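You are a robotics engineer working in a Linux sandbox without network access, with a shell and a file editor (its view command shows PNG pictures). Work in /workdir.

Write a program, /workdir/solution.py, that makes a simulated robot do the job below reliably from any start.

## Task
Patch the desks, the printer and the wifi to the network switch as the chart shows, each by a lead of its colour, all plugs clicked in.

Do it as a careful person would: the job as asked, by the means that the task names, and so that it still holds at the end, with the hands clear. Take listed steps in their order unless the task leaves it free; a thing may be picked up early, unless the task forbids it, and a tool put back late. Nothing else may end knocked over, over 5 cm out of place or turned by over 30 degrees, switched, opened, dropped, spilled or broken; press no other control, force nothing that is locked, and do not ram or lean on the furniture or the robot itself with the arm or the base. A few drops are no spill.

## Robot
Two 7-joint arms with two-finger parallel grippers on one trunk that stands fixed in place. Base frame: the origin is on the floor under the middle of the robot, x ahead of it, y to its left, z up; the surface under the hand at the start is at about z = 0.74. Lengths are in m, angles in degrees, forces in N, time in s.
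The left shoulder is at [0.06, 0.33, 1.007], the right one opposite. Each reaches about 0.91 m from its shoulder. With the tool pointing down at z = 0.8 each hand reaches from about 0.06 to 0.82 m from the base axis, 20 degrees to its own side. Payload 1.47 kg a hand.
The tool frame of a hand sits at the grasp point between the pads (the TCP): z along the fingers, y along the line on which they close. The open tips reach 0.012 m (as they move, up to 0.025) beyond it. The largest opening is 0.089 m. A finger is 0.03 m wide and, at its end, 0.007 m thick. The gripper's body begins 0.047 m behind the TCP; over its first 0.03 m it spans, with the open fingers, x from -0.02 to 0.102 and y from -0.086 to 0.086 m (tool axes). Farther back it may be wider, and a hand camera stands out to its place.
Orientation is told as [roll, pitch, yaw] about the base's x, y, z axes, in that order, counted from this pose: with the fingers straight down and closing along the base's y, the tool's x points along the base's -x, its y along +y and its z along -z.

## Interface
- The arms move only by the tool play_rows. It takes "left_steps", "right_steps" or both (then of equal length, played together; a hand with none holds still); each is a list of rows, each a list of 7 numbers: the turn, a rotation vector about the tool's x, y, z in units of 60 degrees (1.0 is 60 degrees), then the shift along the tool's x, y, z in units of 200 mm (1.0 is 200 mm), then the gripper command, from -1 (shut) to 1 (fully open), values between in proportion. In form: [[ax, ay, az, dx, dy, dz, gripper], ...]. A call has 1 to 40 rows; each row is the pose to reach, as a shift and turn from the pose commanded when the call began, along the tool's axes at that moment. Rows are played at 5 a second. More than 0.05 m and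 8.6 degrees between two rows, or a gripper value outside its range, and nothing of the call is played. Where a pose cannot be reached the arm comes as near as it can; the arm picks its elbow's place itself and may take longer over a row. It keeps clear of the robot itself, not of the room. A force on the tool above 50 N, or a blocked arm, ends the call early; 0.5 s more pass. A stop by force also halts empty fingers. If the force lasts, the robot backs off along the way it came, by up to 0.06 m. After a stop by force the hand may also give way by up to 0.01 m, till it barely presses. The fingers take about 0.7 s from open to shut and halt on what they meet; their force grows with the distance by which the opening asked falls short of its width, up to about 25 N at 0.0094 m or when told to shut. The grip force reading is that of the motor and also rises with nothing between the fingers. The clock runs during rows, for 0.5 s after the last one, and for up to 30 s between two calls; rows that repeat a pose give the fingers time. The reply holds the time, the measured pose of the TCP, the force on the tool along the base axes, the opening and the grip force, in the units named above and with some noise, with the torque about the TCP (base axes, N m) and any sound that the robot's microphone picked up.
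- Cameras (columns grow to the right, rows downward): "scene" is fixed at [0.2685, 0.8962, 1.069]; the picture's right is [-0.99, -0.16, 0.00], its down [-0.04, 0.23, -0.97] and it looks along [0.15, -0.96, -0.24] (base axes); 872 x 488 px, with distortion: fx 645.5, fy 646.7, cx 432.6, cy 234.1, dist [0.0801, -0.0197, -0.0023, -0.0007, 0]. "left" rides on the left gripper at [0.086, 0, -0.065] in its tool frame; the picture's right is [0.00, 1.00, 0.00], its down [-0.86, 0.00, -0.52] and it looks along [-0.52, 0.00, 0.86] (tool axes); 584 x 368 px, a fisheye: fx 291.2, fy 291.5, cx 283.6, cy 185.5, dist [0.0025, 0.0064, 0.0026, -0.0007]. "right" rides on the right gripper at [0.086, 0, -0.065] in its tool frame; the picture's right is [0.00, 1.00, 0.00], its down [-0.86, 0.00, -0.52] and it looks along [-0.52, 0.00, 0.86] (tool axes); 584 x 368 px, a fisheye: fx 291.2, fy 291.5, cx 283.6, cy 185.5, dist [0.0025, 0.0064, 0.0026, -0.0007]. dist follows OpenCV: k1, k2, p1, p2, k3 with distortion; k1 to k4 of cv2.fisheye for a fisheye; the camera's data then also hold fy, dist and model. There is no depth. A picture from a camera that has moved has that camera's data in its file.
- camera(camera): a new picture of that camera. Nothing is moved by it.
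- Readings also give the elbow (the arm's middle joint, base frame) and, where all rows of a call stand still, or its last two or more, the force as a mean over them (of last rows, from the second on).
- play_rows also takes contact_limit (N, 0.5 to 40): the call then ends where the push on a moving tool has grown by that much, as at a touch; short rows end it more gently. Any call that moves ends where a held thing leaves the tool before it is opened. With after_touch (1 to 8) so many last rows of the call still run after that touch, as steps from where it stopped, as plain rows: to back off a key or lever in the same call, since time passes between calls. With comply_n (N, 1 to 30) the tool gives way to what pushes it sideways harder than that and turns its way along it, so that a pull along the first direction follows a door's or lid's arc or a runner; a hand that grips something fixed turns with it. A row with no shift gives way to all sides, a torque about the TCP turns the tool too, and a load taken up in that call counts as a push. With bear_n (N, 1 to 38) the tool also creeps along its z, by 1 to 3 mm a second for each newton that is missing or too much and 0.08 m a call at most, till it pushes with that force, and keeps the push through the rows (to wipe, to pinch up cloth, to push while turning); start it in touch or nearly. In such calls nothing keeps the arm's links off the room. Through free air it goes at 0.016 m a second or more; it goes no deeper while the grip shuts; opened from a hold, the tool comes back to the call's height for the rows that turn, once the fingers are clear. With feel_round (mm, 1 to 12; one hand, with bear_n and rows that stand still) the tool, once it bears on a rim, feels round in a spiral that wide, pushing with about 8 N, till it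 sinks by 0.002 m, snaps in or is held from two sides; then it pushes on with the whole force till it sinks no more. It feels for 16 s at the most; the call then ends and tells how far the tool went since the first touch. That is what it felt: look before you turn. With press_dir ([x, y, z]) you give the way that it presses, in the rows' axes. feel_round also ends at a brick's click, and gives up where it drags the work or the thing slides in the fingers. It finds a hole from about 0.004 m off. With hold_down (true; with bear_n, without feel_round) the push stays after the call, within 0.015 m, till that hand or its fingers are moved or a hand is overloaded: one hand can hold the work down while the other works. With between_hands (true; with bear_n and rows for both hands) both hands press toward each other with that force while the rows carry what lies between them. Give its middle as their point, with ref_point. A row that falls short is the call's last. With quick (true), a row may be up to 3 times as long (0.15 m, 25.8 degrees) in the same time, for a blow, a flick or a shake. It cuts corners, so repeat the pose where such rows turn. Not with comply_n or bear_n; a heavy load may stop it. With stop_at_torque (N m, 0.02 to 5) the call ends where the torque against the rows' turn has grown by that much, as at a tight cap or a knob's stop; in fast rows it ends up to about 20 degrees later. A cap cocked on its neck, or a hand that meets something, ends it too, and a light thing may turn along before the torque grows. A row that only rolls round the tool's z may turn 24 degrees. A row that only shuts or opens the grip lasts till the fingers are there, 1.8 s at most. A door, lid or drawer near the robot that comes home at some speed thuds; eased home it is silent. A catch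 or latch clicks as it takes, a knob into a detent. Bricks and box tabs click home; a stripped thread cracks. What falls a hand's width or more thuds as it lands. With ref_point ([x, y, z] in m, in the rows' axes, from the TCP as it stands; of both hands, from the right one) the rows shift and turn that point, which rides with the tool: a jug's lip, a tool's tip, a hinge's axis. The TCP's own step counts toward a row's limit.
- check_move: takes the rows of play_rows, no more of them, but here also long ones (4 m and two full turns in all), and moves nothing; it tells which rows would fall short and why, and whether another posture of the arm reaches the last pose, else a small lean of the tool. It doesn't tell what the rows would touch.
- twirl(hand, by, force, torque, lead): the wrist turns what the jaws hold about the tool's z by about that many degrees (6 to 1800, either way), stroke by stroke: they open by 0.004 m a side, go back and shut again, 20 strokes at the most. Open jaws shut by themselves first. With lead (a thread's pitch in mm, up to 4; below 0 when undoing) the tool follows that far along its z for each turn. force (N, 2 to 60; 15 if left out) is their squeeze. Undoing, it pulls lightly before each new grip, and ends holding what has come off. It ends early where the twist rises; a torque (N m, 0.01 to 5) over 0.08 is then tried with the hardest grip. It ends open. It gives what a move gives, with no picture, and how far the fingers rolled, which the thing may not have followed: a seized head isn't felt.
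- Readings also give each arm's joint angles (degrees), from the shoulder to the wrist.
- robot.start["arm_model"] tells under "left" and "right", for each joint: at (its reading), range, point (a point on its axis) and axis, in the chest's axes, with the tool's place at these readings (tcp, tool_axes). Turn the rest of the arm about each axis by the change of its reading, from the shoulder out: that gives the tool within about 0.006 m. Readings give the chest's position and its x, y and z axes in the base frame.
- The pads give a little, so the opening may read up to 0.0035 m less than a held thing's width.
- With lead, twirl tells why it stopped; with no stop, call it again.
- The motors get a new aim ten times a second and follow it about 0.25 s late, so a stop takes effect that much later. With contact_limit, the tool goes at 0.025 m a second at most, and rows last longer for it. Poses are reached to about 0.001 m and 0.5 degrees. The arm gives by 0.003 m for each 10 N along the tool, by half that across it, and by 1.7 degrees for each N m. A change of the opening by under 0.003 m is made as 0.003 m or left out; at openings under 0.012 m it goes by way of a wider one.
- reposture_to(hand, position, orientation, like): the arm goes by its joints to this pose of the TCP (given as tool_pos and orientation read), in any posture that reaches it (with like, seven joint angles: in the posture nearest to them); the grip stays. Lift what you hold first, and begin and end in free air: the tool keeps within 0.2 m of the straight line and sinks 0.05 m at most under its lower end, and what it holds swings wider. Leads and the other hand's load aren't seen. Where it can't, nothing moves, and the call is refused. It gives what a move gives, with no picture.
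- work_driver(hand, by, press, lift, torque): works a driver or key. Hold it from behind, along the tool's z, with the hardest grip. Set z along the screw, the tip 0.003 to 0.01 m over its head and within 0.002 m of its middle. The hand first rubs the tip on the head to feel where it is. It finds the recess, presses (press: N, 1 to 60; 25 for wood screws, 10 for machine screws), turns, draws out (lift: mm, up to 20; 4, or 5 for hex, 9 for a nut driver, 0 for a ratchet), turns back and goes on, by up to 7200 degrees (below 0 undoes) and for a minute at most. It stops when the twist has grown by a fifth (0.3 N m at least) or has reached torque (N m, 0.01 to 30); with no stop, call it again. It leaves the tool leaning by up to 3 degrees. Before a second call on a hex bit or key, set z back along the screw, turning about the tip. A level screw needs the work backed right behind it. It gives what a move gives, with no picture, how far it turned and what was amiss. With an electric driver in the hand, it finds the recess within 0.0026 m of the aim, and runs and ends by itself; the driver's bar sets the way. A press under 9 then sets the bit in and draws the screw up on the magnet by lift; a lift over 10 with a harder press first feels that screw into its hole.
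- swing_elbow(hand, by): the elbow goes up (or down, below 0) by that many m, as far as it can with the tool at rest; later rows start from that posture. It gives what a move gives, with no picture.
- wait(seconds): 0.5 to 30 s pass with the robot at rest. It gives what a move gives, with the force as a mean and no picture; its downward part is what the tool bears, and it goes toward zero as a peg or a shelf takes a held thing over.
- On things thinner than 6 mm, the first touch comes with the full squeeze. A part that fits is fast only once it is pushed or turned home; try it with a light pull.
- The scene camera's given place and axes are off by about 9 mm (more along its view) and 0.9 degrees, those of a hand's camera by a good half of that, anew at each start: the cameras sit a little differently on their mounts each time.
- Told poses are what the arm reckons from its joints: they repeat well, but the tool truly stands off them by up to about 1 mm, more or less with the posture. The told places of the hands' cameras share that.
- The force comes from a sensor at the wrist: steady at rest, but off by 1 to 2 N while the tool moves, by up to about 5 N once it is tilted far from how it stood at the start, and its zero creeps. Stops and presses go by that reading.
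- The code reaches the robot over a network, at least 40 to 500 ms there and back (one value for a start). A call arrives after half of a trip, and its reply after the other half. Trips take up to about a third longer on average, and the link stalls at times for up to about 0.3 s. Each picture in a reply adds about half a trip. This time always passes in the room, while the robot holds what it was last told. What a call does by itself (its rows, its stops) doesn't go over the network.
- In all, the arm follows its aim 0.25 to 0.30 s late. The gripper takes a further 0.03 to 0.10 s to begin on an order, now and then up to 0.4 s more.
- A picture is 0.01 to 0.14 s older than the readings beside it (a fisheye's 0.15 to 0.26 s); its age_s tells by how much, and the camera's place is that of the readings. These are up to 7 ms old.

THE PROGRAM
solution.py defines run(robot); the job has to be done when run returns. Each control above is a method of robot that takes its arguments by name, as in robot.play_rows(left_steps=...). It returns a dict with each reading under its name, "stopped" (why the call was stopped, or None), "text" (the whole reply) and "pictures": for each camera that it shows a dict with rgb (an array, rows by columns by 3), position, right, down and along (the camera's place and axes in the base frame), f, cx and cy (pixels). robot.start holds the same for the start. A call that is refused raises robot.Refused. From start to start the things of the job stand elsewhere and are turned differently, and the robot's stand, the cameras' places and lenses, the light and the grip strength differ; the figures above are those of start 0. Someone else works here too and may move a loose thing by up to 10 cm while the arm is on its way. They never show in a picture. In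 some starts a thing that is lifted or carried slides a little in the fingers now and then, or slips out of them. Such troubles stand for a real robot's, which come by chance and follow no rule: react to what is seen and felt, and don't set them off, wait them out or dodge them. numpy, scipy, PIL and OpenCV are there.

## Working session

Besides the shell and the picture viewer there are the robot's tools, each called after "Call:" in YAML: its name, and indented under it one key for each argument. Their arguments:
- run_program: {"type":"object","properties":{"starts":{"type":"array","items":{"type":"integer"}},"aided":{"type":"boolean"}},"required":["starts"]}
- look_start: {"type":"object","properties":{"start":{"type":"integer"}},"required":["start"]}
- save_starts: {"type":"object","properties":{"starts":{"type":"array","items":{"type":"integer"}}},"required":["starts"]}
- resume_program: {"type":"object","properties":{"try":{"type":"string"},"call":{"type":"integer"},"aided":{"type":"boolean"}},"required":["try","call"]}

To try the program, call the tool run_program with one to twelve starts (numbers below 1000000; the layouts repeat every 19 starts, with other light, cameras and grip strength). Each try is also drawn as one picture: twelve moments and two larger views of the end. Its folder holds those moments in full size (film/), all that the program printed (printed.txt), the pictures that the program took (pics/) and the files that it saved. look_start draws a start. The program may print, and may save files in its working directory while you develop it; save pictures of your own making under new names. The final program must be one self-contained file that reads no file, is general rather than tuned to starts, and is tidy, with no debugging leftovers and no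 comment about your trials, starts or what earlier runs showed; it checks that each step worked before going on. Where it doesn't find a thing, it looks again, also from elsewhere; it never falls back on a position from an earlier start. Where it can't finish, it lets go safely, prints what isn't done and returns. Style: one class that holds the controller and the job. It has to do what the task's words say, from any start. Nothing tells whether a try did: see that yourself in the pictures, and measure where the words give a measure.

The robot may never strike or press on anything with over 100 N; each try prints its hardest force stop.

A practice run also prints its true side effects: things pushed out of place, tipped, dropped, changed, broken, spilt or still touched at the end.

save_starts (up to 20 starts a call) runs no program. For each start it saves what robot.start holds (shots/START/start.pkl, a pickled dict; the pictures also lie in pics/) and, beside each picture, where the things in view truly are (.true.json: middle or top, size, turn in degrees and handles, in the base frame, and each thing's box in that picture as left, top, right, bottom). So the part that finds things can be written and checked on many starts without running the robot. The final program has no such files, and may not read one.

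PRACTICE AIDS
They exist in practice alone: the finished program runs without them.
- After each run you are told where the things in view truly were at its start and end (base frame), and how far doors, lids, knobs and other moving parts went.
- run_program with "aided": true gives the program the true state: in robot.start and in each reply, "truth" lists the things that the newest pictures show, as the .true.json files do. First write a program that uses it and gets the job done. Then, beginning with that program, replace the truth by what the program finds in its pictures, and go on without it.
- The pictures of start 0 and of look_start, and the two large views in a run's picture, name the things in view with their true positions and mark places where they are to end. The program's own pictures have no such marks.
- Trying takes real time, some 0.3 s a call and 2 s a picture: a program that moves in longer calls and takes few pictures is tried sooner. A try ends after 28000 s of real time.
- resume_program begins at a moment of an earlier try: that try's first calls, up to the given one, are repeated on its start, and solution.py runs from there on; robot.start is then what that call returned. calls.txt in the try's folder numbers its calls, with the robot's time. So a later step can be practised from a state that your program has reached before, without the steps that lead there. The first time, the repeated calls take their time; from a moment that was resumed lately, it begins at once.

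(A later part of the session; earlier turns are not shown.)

```bash
cd /workdir; sed -n 420,700p src/e_job.py; cat src/z_dev.py
```

```text
    def approach(self, hand, pose, opening):
        """Bring a hand over a pose while the other one, if empty, keeps aside."""
        self.opening[hand] = opening
        above = at_height(pose, max(pose[2] + 0.07, TABLE_Z + 0.105))
        routes = {other: [self.parking(other)] for other in HANDS if not self.holding(other)}
        routes[hand] = [at_height(pose, TRAVEL_Z), above]
        self.move(routes, hold=2)
        miss = self.pose[hand] - above
        return np.linalg.norm(miss[:3]) < 0.006 and np.linalg.norm(miss[3:]) < 3

    def take(self, hand, pose):
        """Come down round a thing and shut the fingers; give the width held, or zero if stopped too high."""
        self.lower(hand, pose)
        if self.pose[hand][2] > pose[2] + 0.0055:
            return 0.0
        self.grip(hand, 0.0)
        return self.width(hand)

    def let_go(self, hand, opening):
        self.grip(hand, opening)
        self.rise(hand)

    def put_down(self, hand):
        """Lower what a hand holds where it is, and let go."""
        if self.holding(hand):
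            self.lower(hand, at_height(self.pose[hand], TABLE_Z + TIP_LENGTH + 0.002))
        self.in_hand = self.pose[hand][:2]
        self.grip(hand, self.width(hand) + 0.01)
        self.carry({hand: [self.pose[hand] + [0, 0, 0.018, 0, 0, 0]]})
        self.let_go(hand, 0.055)

    def pick(self, bench, grasp):
        """Check from above that a plug is still there, and grip it; note its place in the hand."""
        hand, plug = grasp.hand, grasp.plug
        if not self.approach(hand, grasp.pose, grasp.opening):
            return False
        view = self.look_at_leads(hand)
        found = fit_plug([view, *bench.views], plug.colour, plug.pose, 0.6, 5).pose
        if plug_scores([view], plug.colour, found[None])[0] < 0.3:
            return False
        if found[2] < TABLE_Z + 0.0075:
            found[2], found[4] = TABLE_Z + BODY[2] / 2, 0.0
        turn = wrap(found[5] - plug.pose[5])
        pose = np.array([*(found[:3] - grasp.back * direction(found[5]) + (TIP_LENGTH - grasp.depth) * UP), 0, 0, grasp.pose[5] + turn])
        self.go(hand, at_height(pose, self.pose[hand][2] - 0.015), hold=0)
        if not 0.011 < self.take(hand, pose) < 0.0165:
            self.let_go(hand, grasp.opening)
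            return False
        offset = self.measured(hand)[:3] - found[:3]
        grasp.ahead, grasp.below, grasp.pitch = -offset @ direction(found[5]), offset[2], 0.0
        if self.width(hand) < 0.0134:       # the plug lies on its side: tip it over
            lifted = at_height(self.pose[hand], CARRY_Z)
            self.carry({hand: [lifted, lifted + [0, 0, 0, -50 * SIDE[hand], 0, 0]]})
            self.put_down(hand)
        return self.holding(hand)

    def find_partner(self, grasp, others):
        """Map the second plug of a lead anew, as the first one may have dragged it along."""
        colour, place = grasp.plug.colour, grasp.plug.pose[:2]
        bench = self.look_round(grasp.hand, grasp.pose)
        plugs = [plug for plug in find_plugs(bench, colour, 3, self.seated_poses(colour))
                 if np.linalg.norm(plug.pose[:2] - place) < 0.09
                 and all(np.linalg.norm(plug.pose[:2] - other[:2]) > 0.008 for other in others)]
        return bench, min(plugs, key=lambda plug: np.linalg.norm(plug.pose[:2] - place), default=None)

    def pick_up(self, bench, plan, others):
        """Take each loose plug of a lead in its hand; give the grasps, or none after laying it back."""
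        first, second = plan.grasps[0], plan.grasps[-1]
        if not self.pick(bench, first):
            return []
        if first is second:
            return [first]
        further = leaning(plan.swing[-1] + 0.4 * (plan.swing[-1] - plan.swing[-2]), first, 2 * LEAN)
        for route in (plan.swing, [further] if self.can_stand(first.hand, further) else []):
            if not (route and self.carry({first.hand: route}) and self.holding(first.hand)):
                break
            near, plug = self.find_partner(second, others)
            grasp = plug and self.plan_grasp(near, second.hand, plug)
            if grasp and self.pick(near, grasp) and self.holding(first.hand):
                return [first, grasp]
            if self.holding(second.hand):
                self.put_down(second.hand)
            self.go(second.hand, at_height(self.pose[second.hand], TRAVEL_Z))
        self.go(second.hand, self.parking(second.hand))
        if self.holding(first.hand):
            spots = np.linspace(plan.swing[1], leaning(plan.swing[2], first, 0), 6)
            room = room_plan(without(bench, [first.plug]))
            self.carry({first.hand: [spots[cramp(bench, room, spots[:, [0, 1, 5]] - [0, 0, first.flip]).argmin()]]})
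        self.put_down(first.hand)
        return []

    def aiming(self, grasp, job, aim):
        """The tool pose that gives the held plug an aim at its port."""
        kind = BOX_OF[grasp.hand]
        heading = self.boxes[kind][3]
        nose = self.port(job, kind) + plug_axes(np.array([0, 0, 0, 0, 0, heading])) @ aim[:3]
        axes = plug_axes(np.array([0, 0, 0, aim[3], aim[4] - grasp.pitch, heading]))
        pitch = np.radians(grasp.pitch)
        place = nose - axes @ [grasp.ahead + NOSE_TIP * np.cos(pitch), 0, -grasp.below - NOSE_TIP * np.sin(pitch)]
        sign = -1 if grasp.flip else 1
        return np.array([*place, sign * aim[3], sign * (aim[4] - grasp.pitch), heading + grasp.flip])

    def push(self, grasp, job, aim):
        """Push the held plug into its port, rocking it if it binds; give its depth, infinite at the click."""
        hand = grasp.hand
        start = self.aiming(grasp, job, aim - 0.004 * INWARD)
        self.go(hand, start, step=0.005)
        rest, give = self.force(hand), np.zeros(5)
        depth, reached, rock, rocks = 0.008, 0.006, 0, [2.5, -2.5, 5, -5, 7, -7, 0, 0]
        while rocks:
            pose = self.aiming(grasp, job, aim + give + [depth, 0, 0, 0, rock] - (depth - reached) * SAG)
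            moved = self.go(hand, pose, step=0.004, hold=0, pressing=True)
            if "snap" in self.sounds:
                return np.inf
            load, reached = self.force(hand) - rest, self.measured(hand)[0] - start[0] - 0.004
            if not moved or reached > SEATED_DEPTH + 0.005 or (-load[0] > 10 and reached < 0.0055):
                break
            if -load[0] > 16:
                rock = rocks.pop(0)
            depth += min(0.003, ((24 if len(rocks) > 2 else 33) + load[0]) / 2000)
            give[1:3] += load[1:] * 0.0002
        self.go(hand, self.measured(hand), start, step=0.004, hold=0)
        return reached

    def push_home(self, grasp, job):
        """Try aims around the one that took the held plug deepest, until it clicks."""
        best, deepest, tried = np.array([0, 0, 0.0005, 0, 0]), -np.inf, []
        for _ in SEARCH:
            aim = next(aim for aim in best + SEARCH if not any(np.allclose(aim, other) for other in tried))
            if not self.gripper_clear(self.aiming(grasp, job, aim + (SEATED_DEPTH - 0.002) * INWARD), 0.0):
                depth = 0.0
            elif (depth := self.push(grasp, job, aim)) > SEATED_DEPTH + 0.005 or self.width(grasp.hand) < 0.011:
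                return depth == np.inf
            if depth > deepest + 0.0007:
                best, deepest = aim, depth
            tried.append(aim)
        return False

    def present(self, grasps, job):
        """Lift the held lead over the others and bring its plugs before their ports, the hands upright."""
        poses = {grasp.hand: self.aiming(grasp, job, np.zeros(5)) for grasp in grasps}
        if not self.carry({hand: [at_height(self.pose[hand], CARRY_Z + 0.02)] for hand in poses}):
            return False
        if len(grasps) == 2 and not (self.carry({hand: [at_height(self.pose[hand], HANGING_Z)] for hand in poses}) and self.move(
                {hand: [at_height(pose - [0.16, 0, 0, 0, 0, 0], HANGING_Z)] for hand, pose in poses.items()}, step=0.025)):
            return False
        return self.carry({hand: [at_height(pose - [0.024, 0, 0, 0, 0, 0], CARRY_Z)] for hand, pose in poses.items()})

    def insert(self, grasp, job):
        """Look how a plug lies in the hand, seat it, and let go of it."""
        hand = grasp.hand
        if not grasp.flip:
            self.go(hand, self.pose[hand], hold=0)
            plug_in_hand(self.look(hand), self.measured(hand), grasp)
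        ready = self.aiming(grasp, job, -0.009 * INWARD)
        if not (self.gripper_clear(ready) and self.carry({hand: [at_height(ready, ready[2] + 0.02)]})):
            return False
        self.lower(hand, ready)
        if self.pose[hand][2] > ready[2] + 0.004 or not self.push_home(grasp, job):
            self.carry({hand: [at_height(ready - [0.005, 0, 0, 0, 0, 0], CARRY_Z)]})
            return False
        job.seated.add(BOX_OF[hand])
        self.go(hand, self.measured(hand), hold=0, pressing=True)
        self.let_go(hand, 0.021)
        return True

    def lay_aside(self, grasps, job):
        """Lay what the hands still hold of a lead on the front of the table."""
        routes = {}
        for grasp in grasps:
            hand, side = grasp.hand, SIDE[grasp.hand]
            if self.holding(hand):
                y = self.middle[1] if job.seated else self.middle[1] / 2 + side * 0.14
                routes[hand] = [np.array([self.middle[0] - 0.265, y, CARRY_Z, 0, 0, side * 60 + grasp.flip])]
            else:
                self.let_go(hand, 0.021)
                self.go(hand, at_height(self.pose[hand], HANGING_Z), self.parking(hand))
        if len(routes) == 1 and not job.seated:     # the loose end is lifted out and comes down first
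            (hand, (end,)), = routes.items()
            routes[hand] = [at_height(self.pose[hand], HANGING_Z + 0.1),
                            at_height(end, TABLE_Z + CORD_LENGTH) - [0, SIDE[hand] * 0.28, 0, 0, 0, 0], end]
        if routes and not self.carry(routes):
            self.carry({hand: route[-1:] for hand, route in routes.items()})
        for hand in routes:
            self.put_down(hand)

    def patch_lead(self, bench, lead, leads):
        """Take a lead up by its plugs and seat them."""
        job = self.job_for(lead)
        others = [plug.pose for other in leads if other is not lead for plug in other.plugs.values()]
        grasps = self.pick_up(bench, lead.pickup, others)
        if grasps and self.present(grasps, job):
            for grasp in grasps:
                if not (all(self.holding(g.hand) or BOX_OF[g.hand] in job.seated for g in grasps) and self.insert(grasp, job)):
                    break
        if len(job.seated) == 2:
            self.in_hand = None
        else:
            self.tried.append(lead.pickup.grasps[0].pose[:2])
            self.lay_aside(grasps, job)

    def drag(self, plan):
        """Take a lead by its cord along a route, and lay it down."""
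        hand, pose = plan.hold.hand, plan.hold.pose
        self.tried.append(pose[:2])
        if self.approach(hand, pose, plan.hold.opening):
            if 0.002 < self.take(hand, pose) < 0.007:
                self.carry({hand: plan.route})
                self.put_down(hand)
            else:
                self.let_go(hand, plan.hold.opening)

    def unplug(self, job):
        """Take out the one seated plug of a lead whose other plug cannot be got at."""
        hand = next(hand for hand in HANDS if BOX_OF[hand] in job.seated)
        pose = self.seated_pose(job, BOX_OF[hand]) + [-0.0085, 0, TIP_LENGTH - 0.004, 0, 0, 0]
        if self.approach(hand, pose, 0.021) and self.take(hand, pose) > 0.011:
            self.go(hand, pose - [0.035, 0, 0, 0, 0, 0], step=0.004)
            if self.holding(hand):
                job.seated.clear()
        self.lay_aside([SimpleNamespace(hand=hand, flip=0)], job)

    # ------------------------------------------------------------ the job

    def advance(self, bench):
        """Patch a lead, or bring one to where that can be done; false if there is no way."""
        leads = [lead for lead in self.find_leads(bench) if self.job_for(lead)]
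        options = []
        for lead in self.rank(bench, leads):
            if options and lead.cost > min(options)[0]:
                break
            if lead.pickup:
                options.append((lead.cost, len(options), functools.partial(self.patch_lead, bench, lead, leads)))
            elif lead.job:
                options.append((lead.cost, len(options), functools.partial(self.unplug, lead.job)))
            elif plan := self.plan_move(bench, lead):
                options.append((lead.cost + max(plan.cost, 0), len(options), functools.partial(self.drag, plan)))
        if options:
            min(options)[2]()
        return bool(options)

    def patch(self):
        """Work through the chart, surveying the bench before each move and after the last."""
        fruitless = 0
        for _ in range(8 * len(self.jobs)):
            bench = self.survey(fruitless)
            self.check_seated(bench)
            if all(len(job.seated) == 2 for job in self.jobs) or fruitless > 5:
                break
            fruitless = 0 if self.advance(bench) else fruitless + 1

    def run(self):
        if not self.find_boxes():
            print("Not done: the panel and the switch were not found.")
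        elif not self.find_jobs():
            print("Not done: the chart could not be read.")
        else:
            self.patch()
        self.park()
        for job in self.jobs:
            if len(job.seated) < 2:
                print(f"Not done: the {COLOURS[job.colour]} lead from panel port {job.ports['panel'] + 1} "
                      f"to switch port {job.ports['switch'] + 1}.")


def run(robot):
    Patcher(robot).run()


# ================= development hooks (not in the final file)
import sys, os, time, pickle, traceback
np.set_printoptions(precision=4, suppress=True, linewidth=200)
PAL = np.array([[255,120,40],[40,200,40],[0,220,255],[40,40,255]], np.float32)
def draw(bench, plugs=(), marks=(), k=2, title=''):
    im = cv2.resize(np.clip(bench.plans @ PAL, 0, 255).astype(np.uint8), None, fx=k, fy=k, interpolation=cv2.INTER_LINEAR)
    px = lambda p: np.int32(((np.asarray(p)[..., :2] - bench.low[:2]) / bench.cell[:2] + 0.5)[..., ::-1] * k * 8)
    for p in plugs:
        if hasattr(p, 'cord'):
            for q in px(p.cord): cv2.circle(im, tuple(int(v) for v in q), 6, (255,255,255), -1, cv2.LINE_AA, 3)
        c = np.array([[-1,-1,0],[1,-1,0],[1.9,0,0],[1,1,0],[-1,1,0]]) * BODY / 2
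        cv2.polylines(im, [px(p.pose[:3] + c @ plug_axes(p.pose * [1,1,1,0,1,1]).T)], True, (255,255,255), 1, cv2.LINE_AA, 3)
    for m in marks: cv2.polylines(im, [px(np.array([q[:2] for q in m]))], False, (255,0,255), 1, cv2.LINE_AA, 3)
    im = im[::-1, ::-1].copy()
    for p in plugs:
        if hasattr(p, 'score'):
            u = px(p.pose[:3]) // 8; cv2.putText(im, f'{p.score*100:.0f}', (int(im.shape[1]-u[0]-8), int(im.shape[0]-u[1]-26)), 0, 0.4, (200,200,200), 1)
    cv2.putText(im, title, (4, 16), 0, 0.55, (255,255,255), 1)
    return im
def short(v):
    if isinstance(v, SimpleNamespace):
        if hasattr(v, 'grid'): return 'B'
        return '{' + ' '.join(f'{k}={short(x)}' for k, x in vars(v).items() if k not in ('cord', 'job', 'plug', 'plugs', 'pickup')) + '}'
    if isinstance(v, np.ndarray): return '[' + ' '.join(f'{x:.4f}' if i < 3 else f'{x:.1f}' for i, x in enumerate(v.ravel())) + ']'
    if isinstance(v, (tuple, list)): return '(' + ', '.join(map(short, v)) + ')'
    if isinstance(v, (float, np.floating)): return f'{v:.4f}'
    return str(v)
class Spy:
    def __init__(s, robot): s.r = robot; s.start = robot.start; s.n = 0; s.t0 = time.time(); s.Refused = robot.Refused; s.pic = None
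    def play_rows(s, **kw):
        s.n += 1; L = s.r.play_rows(**kw)
        ex = [l[:150] for l in L['text'].split('\n') if not l.startswith(('left_','right_','chest','clock','left joints','right joints','truth','stops so far'))]
        hs = [h for h in HANDS if h + '_steps' in kw]
        ex = [l for l in ex if not l.startswith('hardest')]
        for h in hs:
            print(f"      #{s.n} t={L['clock']} {h[0]} n={len(kw[h+'_steps'])} cl={kw.get('contact_limit')} p={L[h+'_tool_pos']} o={L[h+'_orientation']} F={L[h+'_ft_force']} w={L[h+'_opening']} J={[round(a) for a in L[h+'_joint angles']]} ez={L[h+'_elbow'][2]:.2f}", *(ex if h == hs[-1] else []))
        return L
    def reposture_to(s, **kw):
        s.n += 1
        try: L = s.r.reposture_to(**kw)
        except s.Refused as e: print('      REFUSED', kw, e); raise
        h = kw['hand']; print(f"      #{s.n} t={L['clock']} reposture {h} J={[round(a) for a in L[h+'_joint angles']]} p={L[h+'_tool_pos']}", L['stopped']); return L
    def camera(s, **kw):
        s.n += 1; L = s.r.camera(**kw); s.pic = L['pictures'][kw['camera']]; s.truth = L.get('truth'); return L
class Dev(Patcher):
    step = -1; shots = []; plugs = []; marks = []; bench = None
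    def look(s, hand):
        v = super().look(hand)
        s.shots.append(dict(n=s.robot.n, hand=hand, tool=s.measured(hand), opening=v.opening, png=cv2.imencode('.png', np.uint8(v.rgb))[1], pic={k: x for k, x in s.robot.pic.items() if k != 'rgb'}))
        return v
    def survey(s, attempt):
        s.flush(); s.step += 1; s.shots = []; s.plugs = []; s.marks = []; s.bench = None
        s.state = pickle.dumps(dict(call=s.robot.n, boxes=s.boxes, mounts=s.mounts, middle=s.middle, jobs=s.jobs, tried=s.tried, in_hand=s.in_hand, pose=s.pose, opening=s.opening))
        print(f"== step {s.step} call {s.robot.n} t={s.reply['clock']} real={time.time()-s.robot.t0:.0f} cpu={time.process_time():.0f} seated={sum(len(j.seated) for j in s.jobs)}")
        s.bench = super().survey(attempt); s.flush()
        if s.step >= int(open('/workdir/limit.txt').read()): raise KeyError('limit')
        print('  seated fill', [round(float(filled_at(s.bench, s.seated_pose(j, k)[:3] + lattice([-0.008, -0.004, 0.0], [-0.003, 0.003], [-0.002, 0.002])).mean()), 2) for j in s.jobs for k in j.seated])
        return s.bench
    def flush(s):
        if s.bench is not None:
            pickle.dump(dict(state=pickle.loads(s.state), shots=s.shots), open(f'step{s.step:02d}.pkl', 'wb'))
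            cv2.imwrite(f'map{s.step:02d}.png', draw(s.bench, s.plugs, s.marks, title=f"{os.path.basename(os.getcwd())} step {s.step}"))
    def rank(s, bench, leads):
        r = super().rank(bench, leads); s.plugs = [p for l in leads for p in l.plugs.values()]
        for l in r: print(f"  lead {COLOURS[l.colour]} cost={l.cost:.2f} pickup={l.pickup and round(l.pickup.cost, 2)} job={bool(l.job)}", *[f"{h[0]}:{short(p.pose)}/{p.score:.2f}" + (f"/d{p.doubt:.0f}" if hasattr(p, 'doubt') else '') for h, p in l.plugs.items()])
        return r
    def patch_lead(s, bench, lead, leads):
        job = s.job_for(lead); print('  PATCH', COLOURS[lead.colour], job.ports, short(lead.pickup))
        s.marks += [[lead.pickup.grasps[0].pose, *lead.pickup.swing]] + [[p.pose, s.port(job, BOX_OF[h])] for h, p in lead.plugs.items()]; s.flush()
        return super().patch_lead(bench, lead, leads)
    def drag(s, plan):
        print('  DRAG', 'draw' if len(plan.route) > 2 else 'shift', COLOURS[int(plan_at(s.bench, s.bench.plans, plan.hold.pose).argmax())], short(plan)); s.marks.append(plan.route); s.flush(); return super().drag(plan)
    def look_round(s, hand, pose):
        b = super().look_round(hand, pose); cv2.imwrite(f'mini{s.step:02d}.png', draw(b, title='mini')); return b
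    def insert(s, grasp, job):
        if grasp.flip: s.inhand(grasp, 'pre')
        r = super().insert(grasp, job); print(f'  inhand a{grasp.ahead*1000:.1f} b{grasp.below*1000:.1f} p{grasp.pitch:.1f}'); s.flush(); return r
    def push(s, grasp, job, aim):
        print('  > push', short(aim)); r = super().push(grasp, job, aim); print('  < push', short(r)); return r
    def inhand(s, grasp, tag):
        s.go(grasp.hand, s.pose[grasp.hand], hold=0); v = s.look(grasp.hand); s.shots[-1].update(tag=tag, grasp={k: x for k, x in vars(grasp).items() if k != 'plug'}, colour=grasp.plug.colour, truth=s.robot.truth); s.flush()
def _log(name, args=False):
    f = getattr(Dev, name)
    def g(s, *a, **k):
        if args: print(f'  > {name}', *map(short, a), short(a[1].plug) if name == 'pick' else '')
        r = f(s, *a, **k); print(f'  < {name}', short(r)); return r
    setattr(Dev, name, g)
for _n in ('pick', 'take', 'put_down', 'unplug', 'lay_aside'): _log(_n, True)
for _n in ('find_boxes', 'find_jobs', 'find_partner', 'present', 'push_home', 'insert', 'advance'): _log(_n)
_pp = pair_plugs
def pair_plugs(bench, plugs, complete):
    j = _pp(bench, plugs, complete)
    if plugs and not complete: print('  pairs', COLOURS[plugs[0].colour], complete, len(j), [round(float(getattr(p, 'score', 9)), 2) for p in plugs])
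    return j
def run(robot):
    real = sys.stdout; sys.stdout = open('out.txt', 'w', buffering=1); p = Dev(Spy(robot))
    try:
        if os.path.exists('/workdir/resume.pkl') and robot.start['clock'] > 0:
            st = pickle.load(open('/workdir/resume.pkl', 'rb'))[int(os.getcwd().split('start')[-1])]; p.robot.n = st.pop('call'); vars(p).update(st); p.find_boxes = p.find_jobs = lambda: True
        p.run()
    except Exception: traceback.print_exc(file=sys.stdout)
    p.flush()
    m = f"END steps={p.step} seated={sum(len(j.seated) for j in p.jobs)} t={p.reply['clock']} real={time.time()-p.robot.t0:.0f} cpu={time.process_time():.0f}"
    print(m); print(m, file=real); sys.stdout = real
```

```bash
cd /workdir; cat src/c_leads.py; cat src/d_plan.py
```

```text
# ---------------------------------------------------------------- the bench

def outline_mask(view, corners, margin):
    """The pixels covered by the convex body with these corners."""
    edges = [np.linspace(a, b, 7) for a, b in itertools.combinations(corners, 2)]
    hull = cv2.convexHull(np.int32(project(view, np.concatenate(edges))))
    mask = cv2.fillConvexPoly(np.zeros(view.rgb.shape[:2], np.uint8), hull, 1)
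    return cv2.dilate(mask, np.ones((2 * margin + 1,) * 2, np.uint8)) > 0


def add_layers(view, boxes, middle, tool):
    """Note in a view the leads' colours, what the fingers do not hide, and where the boxes are."""
    rows, columns = np.indices(view.rgb.shape[:2])
    seen = np.hypot(columns - view.middle[0], rows - view.middle[1]) < 0.95 * view.focal[0]
    for side in (1, -1):
        finger = lattice([-0.016, 0.016], side * (view.opening / 2 + np.array([0, 0.012])), [TIP_LENGTH, -0.05])
        link = lattice([-0.016, 0.016], side * (view.opening / 2 + np.array([0, 0.05])), [-0.02, -0.06])
        for part in (finger, link):
            seen &= ~outline_mask(view, tool[:3] + part @ tool_axes(*tool[3:]).T, 6)
    corners = lattice([0, BOX_SIZE[0]], [-BOX_SIZE[1] / 2, BOX_SIZE[1] / 2], [-PORT_HEIGHT, BOX_SIZE[2] - PORT_HEIGHT])
    panel, switch = (outline_mask(view, boxes[kind][:3] + corners, 1) for kind in ("panel", "switch"))
    bench = project(view, middle + lattice(np.arange(-0.33, 0, 0.005), np.arange(-0.42, 0.42, 0.005), [0.0]))
    table = lookup(view.rgb, bench[lookup(np.float32(seen), bench) > 0.9])
    greyness = table.min(1) / (table.max(1) + 1)
    shares = colour_shares(view.rgb, np.median(table[greyness > 0.85 * np.percentile(greyness, 75)], axis=0))
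    shares[switch, 0] = (shares[switch, 0] - 0.35).clip(0) * 1.5       # the switch is dark blue itself
    view.shares = shares.astype(np.float32)
    view.sight = np.dstack([seen, panel | switch]).astype(np.float32)
    view.boxes_middle = middle
    view.boxes_end = (boxes["panel"][1] - boxes["switch"][1] + BOX_SIZE[1]) / 2
    return view


def colours_at(view, points):
    """The leads' colours that a view shows at points, and whether it can see these."""
    pixels = project(view, points)
    sight = lookup(view.sight, pixels)
    clear = (points[..., 0] < view.boxes_middle[0]) | (sight[..., 1] < 0.01)
    aside = view.centre[1] - view.boxes_middle[1]
    if abs(aside) > view.boxes_end:
        clear |= np.sign(aside) * (points[..., 1] - view.boxes_middle[1]) > view.boxes_end - 0.008
    return lookup(view.shares, pixels), clear & (sight[..., 0] > 0.99)


def steep_part(view, points):
    """The indices of the points that a view looks down on steeply."""
    sight = points - view.centre
    return np.flatnonzero(np.hypot(sight[:, 0], sight[:, 1]) < -1.35 * sight[:, 2])


def carve(views, points):
    """How surely each colour of lead is at the points: no view may show bare ground there."""
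    filled, count = np.ones(len(points), np.float32), np.zeros(len(points), np.uint8)
    total = np.zeros((len(points), len(COLOURS)), np.float32)
    live = np.arange(len(points))
    for view in views:
        live = live[filled[live] > 0.05]
        steep = live[steep_part(view, points[live])]
        for part in np.array_split(steep, len(steep) // 100000 + 1) if len(steep) else ():
            colours, seen = colours_at(view, points[part])
            part, colours = part[seen], colours[seen]
            filled[part] = np.minimum(filled[part], ((colours.sum(-1) - 0.15) / 0.35).clip(0, 1))
            total[part] += colours
            count[part] += 1
    total *= (filled * (count >= 2) / (total.sum(-1) + 1e-6))[:, None]
    return total


def ghosts(views, points, colours):
    """Which carved points are mere crossings of sight lines: in every view a lower lead lies behind them."""
    ghostly = np.ones(len(points), bool)
    for view in views:
        part = steep_part(view, points)
        if len(part):
            part = part[colours_at(view, points[part])[1]]
            columns, rows = np.int32(project(view, points[part]).round()).T
            shown = view.shares[rows, columns].argmax(-1)
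            solid = colours[part, shown] > 0.3
            lowest = np.full(view.rgb.shape[:2], np.inf, np.float32)
            np.minimum.at(lowest, (rows[solid], columns[solid]), points[part[solid], 2])
            ghostly[part] &= cv2.erode(lowest, np.ones((3, 3), np.uint8))[rows, columns] < points[part, 2] - 0.017
    return ghostly


def map_bench(views, middle, arcs):
    """The leads over the table, as a grid of x, y, height and colour, with a plan of the patched ones' zone."""
    low, cell, shape = middle + [-0.40, -0.45, 0.0025], np.array([0.002, 0.002, 0.004]), (250, 450, 15)
    points = np.float32(low) + np.float32(cell) * np.indices(shape, np.float32).reshape(3, -1).T
    colours = carve(views, points)
    carved = np.flatnonzero(colours.sum(-1) > 0.05)
    colours[carved[ghosts(views, points[carved], colours[carved])]] = 0
    grid = colours.reshape(*shape, len(COLOURS))
    bench = SimpleNamespace(low=low, cell=cell, grid=grid, filled=grid.sum(-1), plans=grid.max(2), views=views)
    bench.off_arcs = distances(bench, zone_plan(bench, arcs))
    return bench


def plan_cells(bench, points):
    """The cells under points, as OpenCV draws them."""
    return np.int32(np.round((points[:, :2] - bench.low[:2]) / bench.cell[:2]))[:, ::-1]


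def zone_plan(bench, outlines):
    """A plan that is one inside these outlines."""
    plan = np.zeros(bench.filled.shape[:2], np.uint8)
    for outline in outlines:
        cv2.fillPoly(plan, [plan_cells(bench, outline)], 1)
    return plan


def distances(bench, taken):
    """For each place on a plan, the distance to the nearest one that is taken."""
    return np.minimum(cv2.distanceTransform(np.uint8(taken == 0), cv2.DIST_L2, 3) * np.float32(bench.cell[0]), 1)


def filled_at(bench, points):
    """How surely any lead is at each of the points."""
    places = np.moveaxis((points - bench.low) / bench.cell, -1, 0)
    return map_coordinates(bench.filled, places, order=1, mode="grid-constant")


def plan_at(bench, plan, points):
    """A plan of the bench, read under points."""
    return lookup(plan, ((points[..., :2] - bench.low[:2]) / bench.cell[:2])[..., ::-1])


# ---------------------------------------------------------------- plugs

def plug_axes(poses):
    """A plug's forward, left and up; a pose is its body's middle and its roll, pitch and heading."""
    return Rotation.from_euler("xyz", poses[..., 3:], degrees=True).as_matrix()


@functools.cache
def plug_probes():
    """Spots on the edges of a plug's body, the edges' ways, and weighted spots along its middle."""
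    spots, runs = [], []
    for run, count in enumerate((6, 4, 2)):
        for signs in itertools.product((-1.0, 1.0), repeat=2):
            spots += [np.insert(signs, run, along) for along in np.linspace(-0.75, 0.75, count)]
            runs += [np.eye(3)[run]] * count
    body = lattice([-0.008, 0, 0.008], [-0.003, 0.003], [0.0])
    boot = lattice([-0.018, -0.022, -0.026, -0.030], [0.0], [0.0])
    nose = lattice([0.019, 0.022], [-0.003, 0.003], [0.0])
    return np.array(spots), np.array(runs), np.vstack([body, boot, nose]), np.repeat([1 / 6, 1 / 4, -1 / 4], [6, 4, 4])


def plug_scores(views, colour, poses):
    """How well plugs at these poses fill a colour's outlines in the views, up to 1."""
    spots, runs, core, core_weights = plug_probes()
    outward = spots * (1 - runs)
    bands = np.resize([0.002, 0.0008], len(spots))[:, None]
    axes, centres = plug_axes(poses), poses[:, None, :3]
    total, weight = 0.0, 0.0
    for view in views:
        camera = (view.centre - centres) @ axes
        on_outline = (outward * camera > BODY / 2).sum(-1) == 1
        normal = np.cross(runs, camera)
        normal *= (np.sign((normal * outward).sum(-1)) / (np.linalg.norm(normal, axis=-1) + 1e-9))[..., None]
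        local = np.concatenate([spots * BODY / 2 - bands * normal, spots * BODY / 2 + bands * normal,
                                np.broadcast_to(core, (len(poses), *core.shape))], axis=1)
        colours, seen = colours_at(view, centres + local @ axes.transpose(0, 2, 1))
        inside, outside, middle = np.split((2.5 * colours[..., colour] - 0.8).clip(0, 1), [len(spots), 2 * len(spots)], axis=1)
        contrast = ((inside - outside) * on_outline).sum(1) / np.maximum(on_outline.sum(1), 1)
        usable = seen.all(1) * (0.1 / np.linalg.norm(view.centre - centres[:, 0], axis=1)) ** 2
        total, weight = total + usable * (0.6 * contrast + 0.2 * middle @ core_weights), weight + usable
    return total / (weight + 1e-9)


def fit_plug(views, colour, pose, spread, rounds):
    """Refine a plug's pose by drawing poses around the best ones, in the nearest views that show it."""
    around = pose[:3] + lattice([-0.02, 0.02], [-0.02, 0.02], [0.0])
    views = sorted(views, key=lambda view: np.linalg.norm(view.centre - pose[:3]) - 0.2 * colours_at(view, around)[1].mean())[:4]
    draw = np.random.default_rng(0)
    spread = spread * np.array([0.002, 0.002, 0.002, 0, 5, 7])
    for _ in range(rounds):
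        poses = pose + spread * draw.standard_normal((72, 6))
        poses[0] = pose
        poses[:, 2] = np.maximum(poses[:, 2], TABLE_Z - 0.0005 + np.abs(plug_axes(poses)[:, 2]) @ BODY / 2)
        best = poses[np.argsort(-plug_scores(views, colour, poses))[:9]]
        pose, spread = best.mean(0), 0.35 * spread + 0.75 * best.std(0)
    return SimpleNamespace(colour=colour, pose=pose, score=plug_scores(views, colour, pose[None])[0])


def plug_in_hand(view, tool, grasp):
    """Correct a grasp's record of its plug by where the body and the nose are seen to end.

    The camera looks along the plug from above: a nose that is lower seems shorter.
    """
    along = np.arange(0, 0.035, 0.0001)
    strip = lattice(-grasp.ahead - along, np.linspace(-0.004, 0.004, 9), [grasp.below - BODY[2] / 2])
    colours = lookup(view.rgb, project(view, tool[:3] + strip @ tool_axes(*tool[3:]).T)).reshape(len(along), -1, 3).mean(1)
    tint = colours / (colours.sum(1, keepdims=True) + 1) - 1 / 3
    body = tint[:40].mean(0)
    change = np.linalg.norm(gaussian_filter1d(colours, 5, axis=0, order=1), axis=1)
    front = along[np.argmax(tint @ body < 0.5 * body @ body)]
    front = along[np.argmax(change * (np.abs(along - front) < 0.0025))]
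    tip = along[np.argmax(change * (np.abs(along - front - 0.0095) < 0.006))]
    grasp.pitch = (0.0093 - tip + front) / 0.00042
    miss = front - BODY[0] / 2 + 0.00026 * grasp.pitch
    grasp.ahead, grasp.below = grasp.ahead + 0.45 * miss, grasp.below - 0.4 * miss


def overlap(plug, other):
    """Whether two poses are too close for two plugs."""
    return np.all(np.abs((other[:3] - plug[:3]) @ plug_axes(plug * [1, 1, 1, 0, 1, 1])) < [0.028, 0.011, 0.012])


def find_plugs(bench, colour, count, seated):
    """The likeliest loose plugs of a colour, at most so many, given the seated plugs' poses."""
    offsets = lattice(*[bench.cell[0] * np.arange(-15, 16)] * 2)
    headings = np.arange(-180, 180, 15)
    layers = np.ascontiguousarray(bench.grid[:, :, 1::2, colour])
    matches, levels = [], []
    for heading in headings:
        along, across = offsets @ direction(heading)[:2], np.abs(offsets @ direction(heading + 90)[:2])
        parts = (((np.abs(along) < 0.012) & (across < 0.0065), 1.0), ((along < -0.014) & (across < 0.0022), 0.25),
                 ((along > 0.016) & (along < 0.026) & (across < 0.0065), -0.4),
                 ((np.abs(along) < 0.022) & (np.abs(across - 0.011) < 0.002), -0.3))
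        match = cv2.filter2D(layers, -1, sum(weight * part / part.sum() for part, weight in parts).reshape(31, 31))
        matches.append(match.max(-1))
        levels.append(np.uint8(1 + 2 * match.argmax(-1)))
    matches = np.array(matches)
    rough = []
    while len(rough) < 4 * count + 4 and matches.max() > 0.45:
        turn, i, j = np.unravel_index(matches.argmax(), matches.shape)
        matches[np.abs(wrap(headings - headings[turn])) < 50, max(i - 5, 0):i + 6, max(j - 5, 0):j + 7] = 0
        pose = np.array([*(bench.low + bench.cell * [i, j, levels[turn][i, j]]), 0, 0, headings[turn]])
        if not any(overlap(other, pose) for other in seated):
            rough.append(fit_plug(bench.views, colour, pose, 1.0, 2))
    plugs = []
    for plug in sorted(rough, key=lambda plug: -plug.score):
        if len(plugs) <= count and not any(overlap(other.pose, plug.pose) for other in plugs):
            plug = fit_plug(bench.views, colour, plug.pose, 0.7, 4)
            if plug.score > 0.35 and not any(overlap(other, plug.pose) for other in seated + [p.pose for p in plugs]):
                plugs.append(plug)
    return sorted(plugs, key=lambda plug: -plug.score)[:count]


# ---------------------------------------------------------------- cords

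def trace_cord(bench, plug):
    """Follow a cord from its plug to about its middle, keeping many guesses.

    Gives, for the last few steps, the guesses' paths, headings and costs. The cord of a plug
    that lies on the table is not sought up among the patched ones.
    """
    own = bench.plans[..., plug.colour]
    if plug.pose[2] < TABLE_Z + 0.012:
        own = np.where(bench.off_arcs < 0.025, bench.grid[:, :, :4, plug.colour].max(2), own)
    plan = cv2.GaussianBlur(np.maximum(own, 0.5 * bench.plans.max(-1)), (0, 0), 0.7) * 1.15
    turns = np.array([0, 6, -6, 14, -14, 25, -25, 40, -40, 60, -60])
    paths = (plug.pose[:3] - BOOT_END * plug_axes(plug.pose)[:, 0])[None, None, :2]
    headings, costs = np.array([plug.pose[5] + 180]), np.zeros(1)
    half = round(CORD_LENGTH / 2 / CORD_STEP)
    guesses = []
    for step in range(half + 2):
        parents = np.repeat(np.arange(len(costs)), len(turns))
        headings = (headings[:, None] + turns).ravel()
        strides = CORD_STEP * np.column_stack([np.cos(np.radians(headings)), np.sin(np.radians(headings))])
        ends = paths[parents, -1] + strides
        shown = (plan_at(bench, plan, ends) + plan_at(bench, plan, ends - strides / 2)) / 2
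        stiffness = 0.8 if step < half - 9 else 0.2
        costs = (costs[:, None] + stiffness * (turns / 30) ** 2).ravel() + 1 - shown.clip(0, 1)
        order = np.argsort(costs)
        cells = np.column_stack([ends / 0.003, headings / 20]).round()[order] @ [1e6, 1e3, 1]
        kept = order[np.sort(np.unique(cells, return_index=True)[1])[:400]]
        paths, headings, costs = np.concatenate([paths[parents[kept]], ends[kept, None]], axis=1), headings[kept], costs[kept]
        if step >= half - 3:
            guesses += zip(paths[:200], headings, costs + 0.3 * (half - step))
    return guesses


def join_cords(first, second):
    """The cost of two traces being the halves of one cord, and the two halves."""
    (ends, headings, costs), (other_ends, other_headings, other_costs) = (
        map(np.array, zip(*[(path[-1], heading, cost) for path, heading, cost in guesses])) for guesses in (first, second))
    gaps = np.hypot(ends[:, None, 0] - other_ends[:, 0], ends[:, None, 1] - other_ends[:, 1])
    total = costs[:, None] + other_costs + gaps / 0.004 + 2 * (1 + np.cos(np.radians(headings[:, None] - other_headings)))
    i, j = np.unravel_index(total.argmin(), total.shape)
    return total[i, j], first[i][0], second[j][0]


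def pair_plugs(bench, plugs, complete):
    """The pairs among a colour's plugs that share a cord; each plug gets its half of it."""
    traces = [trace_cord(bench, plug) for plug in plugs]
    joins = {(i, j): join_cords(traces[i], traces[j]) for i, j in itertools.combinations(range(len(plugs)), 2)}
    lone = 40.0 if complete else 14.0

    def best_pairs(left):
        if len(left) < 2:
            return lone * len(left), []
        cost, pairs = best_pairs(left[1:])
        options = [(cost + lone, pairs)]
        for other in left[1:]:
            cost, pairs = best_pairs([k for k in left[1:] if k != other])
            options.append((cost + min(joins[left[0], other][0], 60), [(left[0], other), *pairs]))
        return min(options)

    pairs = best_pairs(list(range(len(plugs))))[1]
    for i, j in pairs:
        plugs[i].cord, plugs[j].cord = joins[i, j][1:]
        plugs[i].doubt = joins[i, j][0]
    return [(plugs[i], plugs[j]) for i, j in pairs]


def cord_heights(bench, path):
    """The height of what lies along a path; not a number where nothing shows."""
    heights = bench.low[2] + bench.cell[2] * np.arange(bench.filled.shape[2])
    columns = filled_at(bench, np.stack(np.broadcast_arrays(path[:, :1], path[:, 1:], heights), -1)) ** 2
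    return np.where(columns.max(1) > 0.2, columns @ heights / (columns.sum(1) + 1e-9), np.nan)


def underneath(bench, path, other):
    """How surely a cord passes under another one, from -1 to 1; zero if they do not cross."""
    gaps = np.linalg.norm(path[:, None] - other, axis=-1)
    if gaps.min() > 0.005:
        return 0.0
    heights = []
    for cord, apart, k in zip((path, other), (gaps.min(1), gaps.min(0)), np.unravel_index(gaps.argmin(), gaps.shape)):
        beside = [i for i in np.argsort(np.abs(np.arange(len(cord)) - k)) if apart[i] > 0.008][:6]
        heights.append(np.nan_to_num(cord_heights(bench, cord[beside]), nan=TABLE_Z).mean() if beside else TABLE_Z)
    return float(np.clip((heights[1] - heights[0]) / 0.002, -1, 1))


def make_lead(plug, other):
    """A loose lead, its plugs named by the side on which their legs leave the bend."""
    bend = (plug.cord[-1] + other.cord[-1]) / 2
    legs = [end.cord[-14:-6].mean(0) - bend for end in (plug, other)]
    on_left = wrap(heading_of(legs[0]) - heading_of(legs[1])) > 0
    return SimpleNamespace(colour=plug.colour, bend=bend, cord=np.vstack([plug.cord, other.cord[::-1]]),
                           plugs=dict(zip(HANDS, (plug, other) if on_left else (other, plug))))


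# ---------------------------------------------------------------- room for the hands

def reaches(hand, pose):
    """Whether a hand can stand at a pose with its elbow up, clear of both shoulders."""
    wrist = pose[:2] - WRIST * tool_axes(*pose[3:])[:2, 2]
    own, other = wrist - SHOULDER * [1, SIDE[hand]], pose[:2] - SHOULDER * [1, -SIDE[hand]]
    return (0.23 < np.hypot(*own) < REACH and np.hypot(*other) > 0.22 and SIDE[hand] * wrist[1] > -0.25
            and max(28 - 90 * np.hypot(*own), -12) < SIDE[hand] * (pose[5] - heading_of(own)) < 300)


@functools.cache
def gripper_points():
    """Points all over the fingers, their links, the gripper's body and its camera, in the tool frame."""
    blocks = (((-0.015, 0.015), 0.025, (-0.018, TIP_LENGTH)), ((-0.02, 0.02), 0.05, (-0.04, -0.03)),
              ((-0.022, 0.022), 0.066, (-0.06, -0.042)), ((-0.035, 0.035), 0.053, (-0.2, -0.047)),
              ((-0.055, 0.0), 0.04, (-0.2, -0.083)), ((0.035, 0.115), 0.025, (-0.12, -0.045)))
    return np.vstack([lattice(np.linspace(*x, 5), np.linspace(-y, y, 7), np.linspace(*z, 2)) for x, y, z in blocks])


def hand_balls(hand, pose):
    """The middles and radii of balls that cover the fingers, the camera, the gripper and the forearm."""
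    local = np.array([[0, 0, 0], [0.09, 0, -0.08], *[[0, 0, -back] for back in np.linspace(0.06, WRIST, 6)]])
    middles = pose[:3] + local @ tool_axes(*pose[3:]).T
    forearm = np.outer([0.05, 0.1, 0.15, 0.2], direction(heading_of(SHOULDER * [1, SIDE[hand]] - middles[-1, :2])))
    return np.vstack([middles, middles[-1] + forearm]), np.repeat([0.03, 0.035, 0.058], [1, 1, 10])


def hands_apart(hand, pose, other_pose, margin=0.01):
    """Whether a hand can come down to a pose beside the other one, each on its own side."""
    others, other_radii = hand_balls(OTHER[hand], other_pose)
    middles, radii = hand_balls(hand, pose)
    lifts = np.linspace(0, max(TRAVEL_Z - pose[2], 0), 4)[:, None, None, None] * UP
    gaps = np.linalg.norm(middles[:, None] + lifts - others, axis=-1) - radii[:, None] - other_radii
    return gaps.min() > margin and SIDE[hand] * (pose[1] - other_pose[1]) > 0.02


def leaning(pose, grasp, angle):
    """A pose with the hand of this grasp leaning toward its own side."""
    return np.array([*pose[:3], SIDE[grasp.hand] * (angle if grasp.flip else -angle), *pose[4:]])


def without(bench, plugs):
    """The bench with these plugs and their halves of the cord taken off it."""
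    kept = np.ones(bench.filled.shape[:2], np.uint8)
    for plug in plugs:
        cells = plan_cells(bench, np.vstack([plug.pose[:2] + 0.01 * direction(plug.pose[5])[:2], plug.cord]))
        cv2.polylines(kept, [cells], False, 0, 6)
        cv2.polylines(kept, [cells[:2]], False, 0, 10)
    return SimpleNamespace(**{**vars(bench), "filled": bench.filled * kept[..., None]})


def clutter(bench, pose, opening, core):
    """The volume of leads, in cubic mm, in the way of fingers that come down round a core this wide."""
    spots = lattice(np.linspace(-0.016, 0.016, 17), np.arange(core / 2 + 0.003, opening / 2 + 0.013, 0.002),
                    np.arange(0.004, 0.05, 0.004))
    spots = spots[(spots[:, 1] < opening / 2 + 0.0075) | (spots[:, 2] > 0.014)]
    axes = np.array([direction(pose[5]), direction(pose[5] + 90), UP])
    return 16 * filled_at(bench, pose[:3] - TIP_LENGTH * UP + np.vstack([spots, spots * [1, -1, 1]]) @ axes).sum()


def room_plan(bench, height=1.0):
    """For each place, the distance to the nearest lead under some height."""
    return distances(bench, cv2.blur(bench.filled[:, :, :round(height / bench.cell[2])].max(2), (2, 2)) > 0.4)


def cramp(bench, room, poses):
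    """How cramped plugs would lie at these x, y and headings, from 0 to 1."""
    forward = np.stack([np.cos(np.radians(poses[..., 2])), np.sin(np.radians(poses[..., 2]))], -1)
    along = poses[..., None, :2] + np.array([-0.025, -0.01, 0.005, 0.02])[:, None] * forward[..., None, :]
    return np.clip(1 - np.minimum(plan_at(bench, room, along), plan_at(bench, bench.off_arcs, along)) / 0.035, 0, 1).mean(-1)


def arc_outline(ports):
    """The corners of the V in which a patched lead hangs between two ports."""
    boots = [port[:2] - [0.05, 0] for port in ports]
    sag = np.sqrt(max((CORD_LENGTH / 2 - 0.015) ** 2 - np.sum((boots[0] - boots[1]) ** 2) / 4, 0))
    return np.array([ports[0][:2], boots[0], (boots[0] + boots[1]) / 2 - [sag, 0], boots[1], ports[1][:2]])
```

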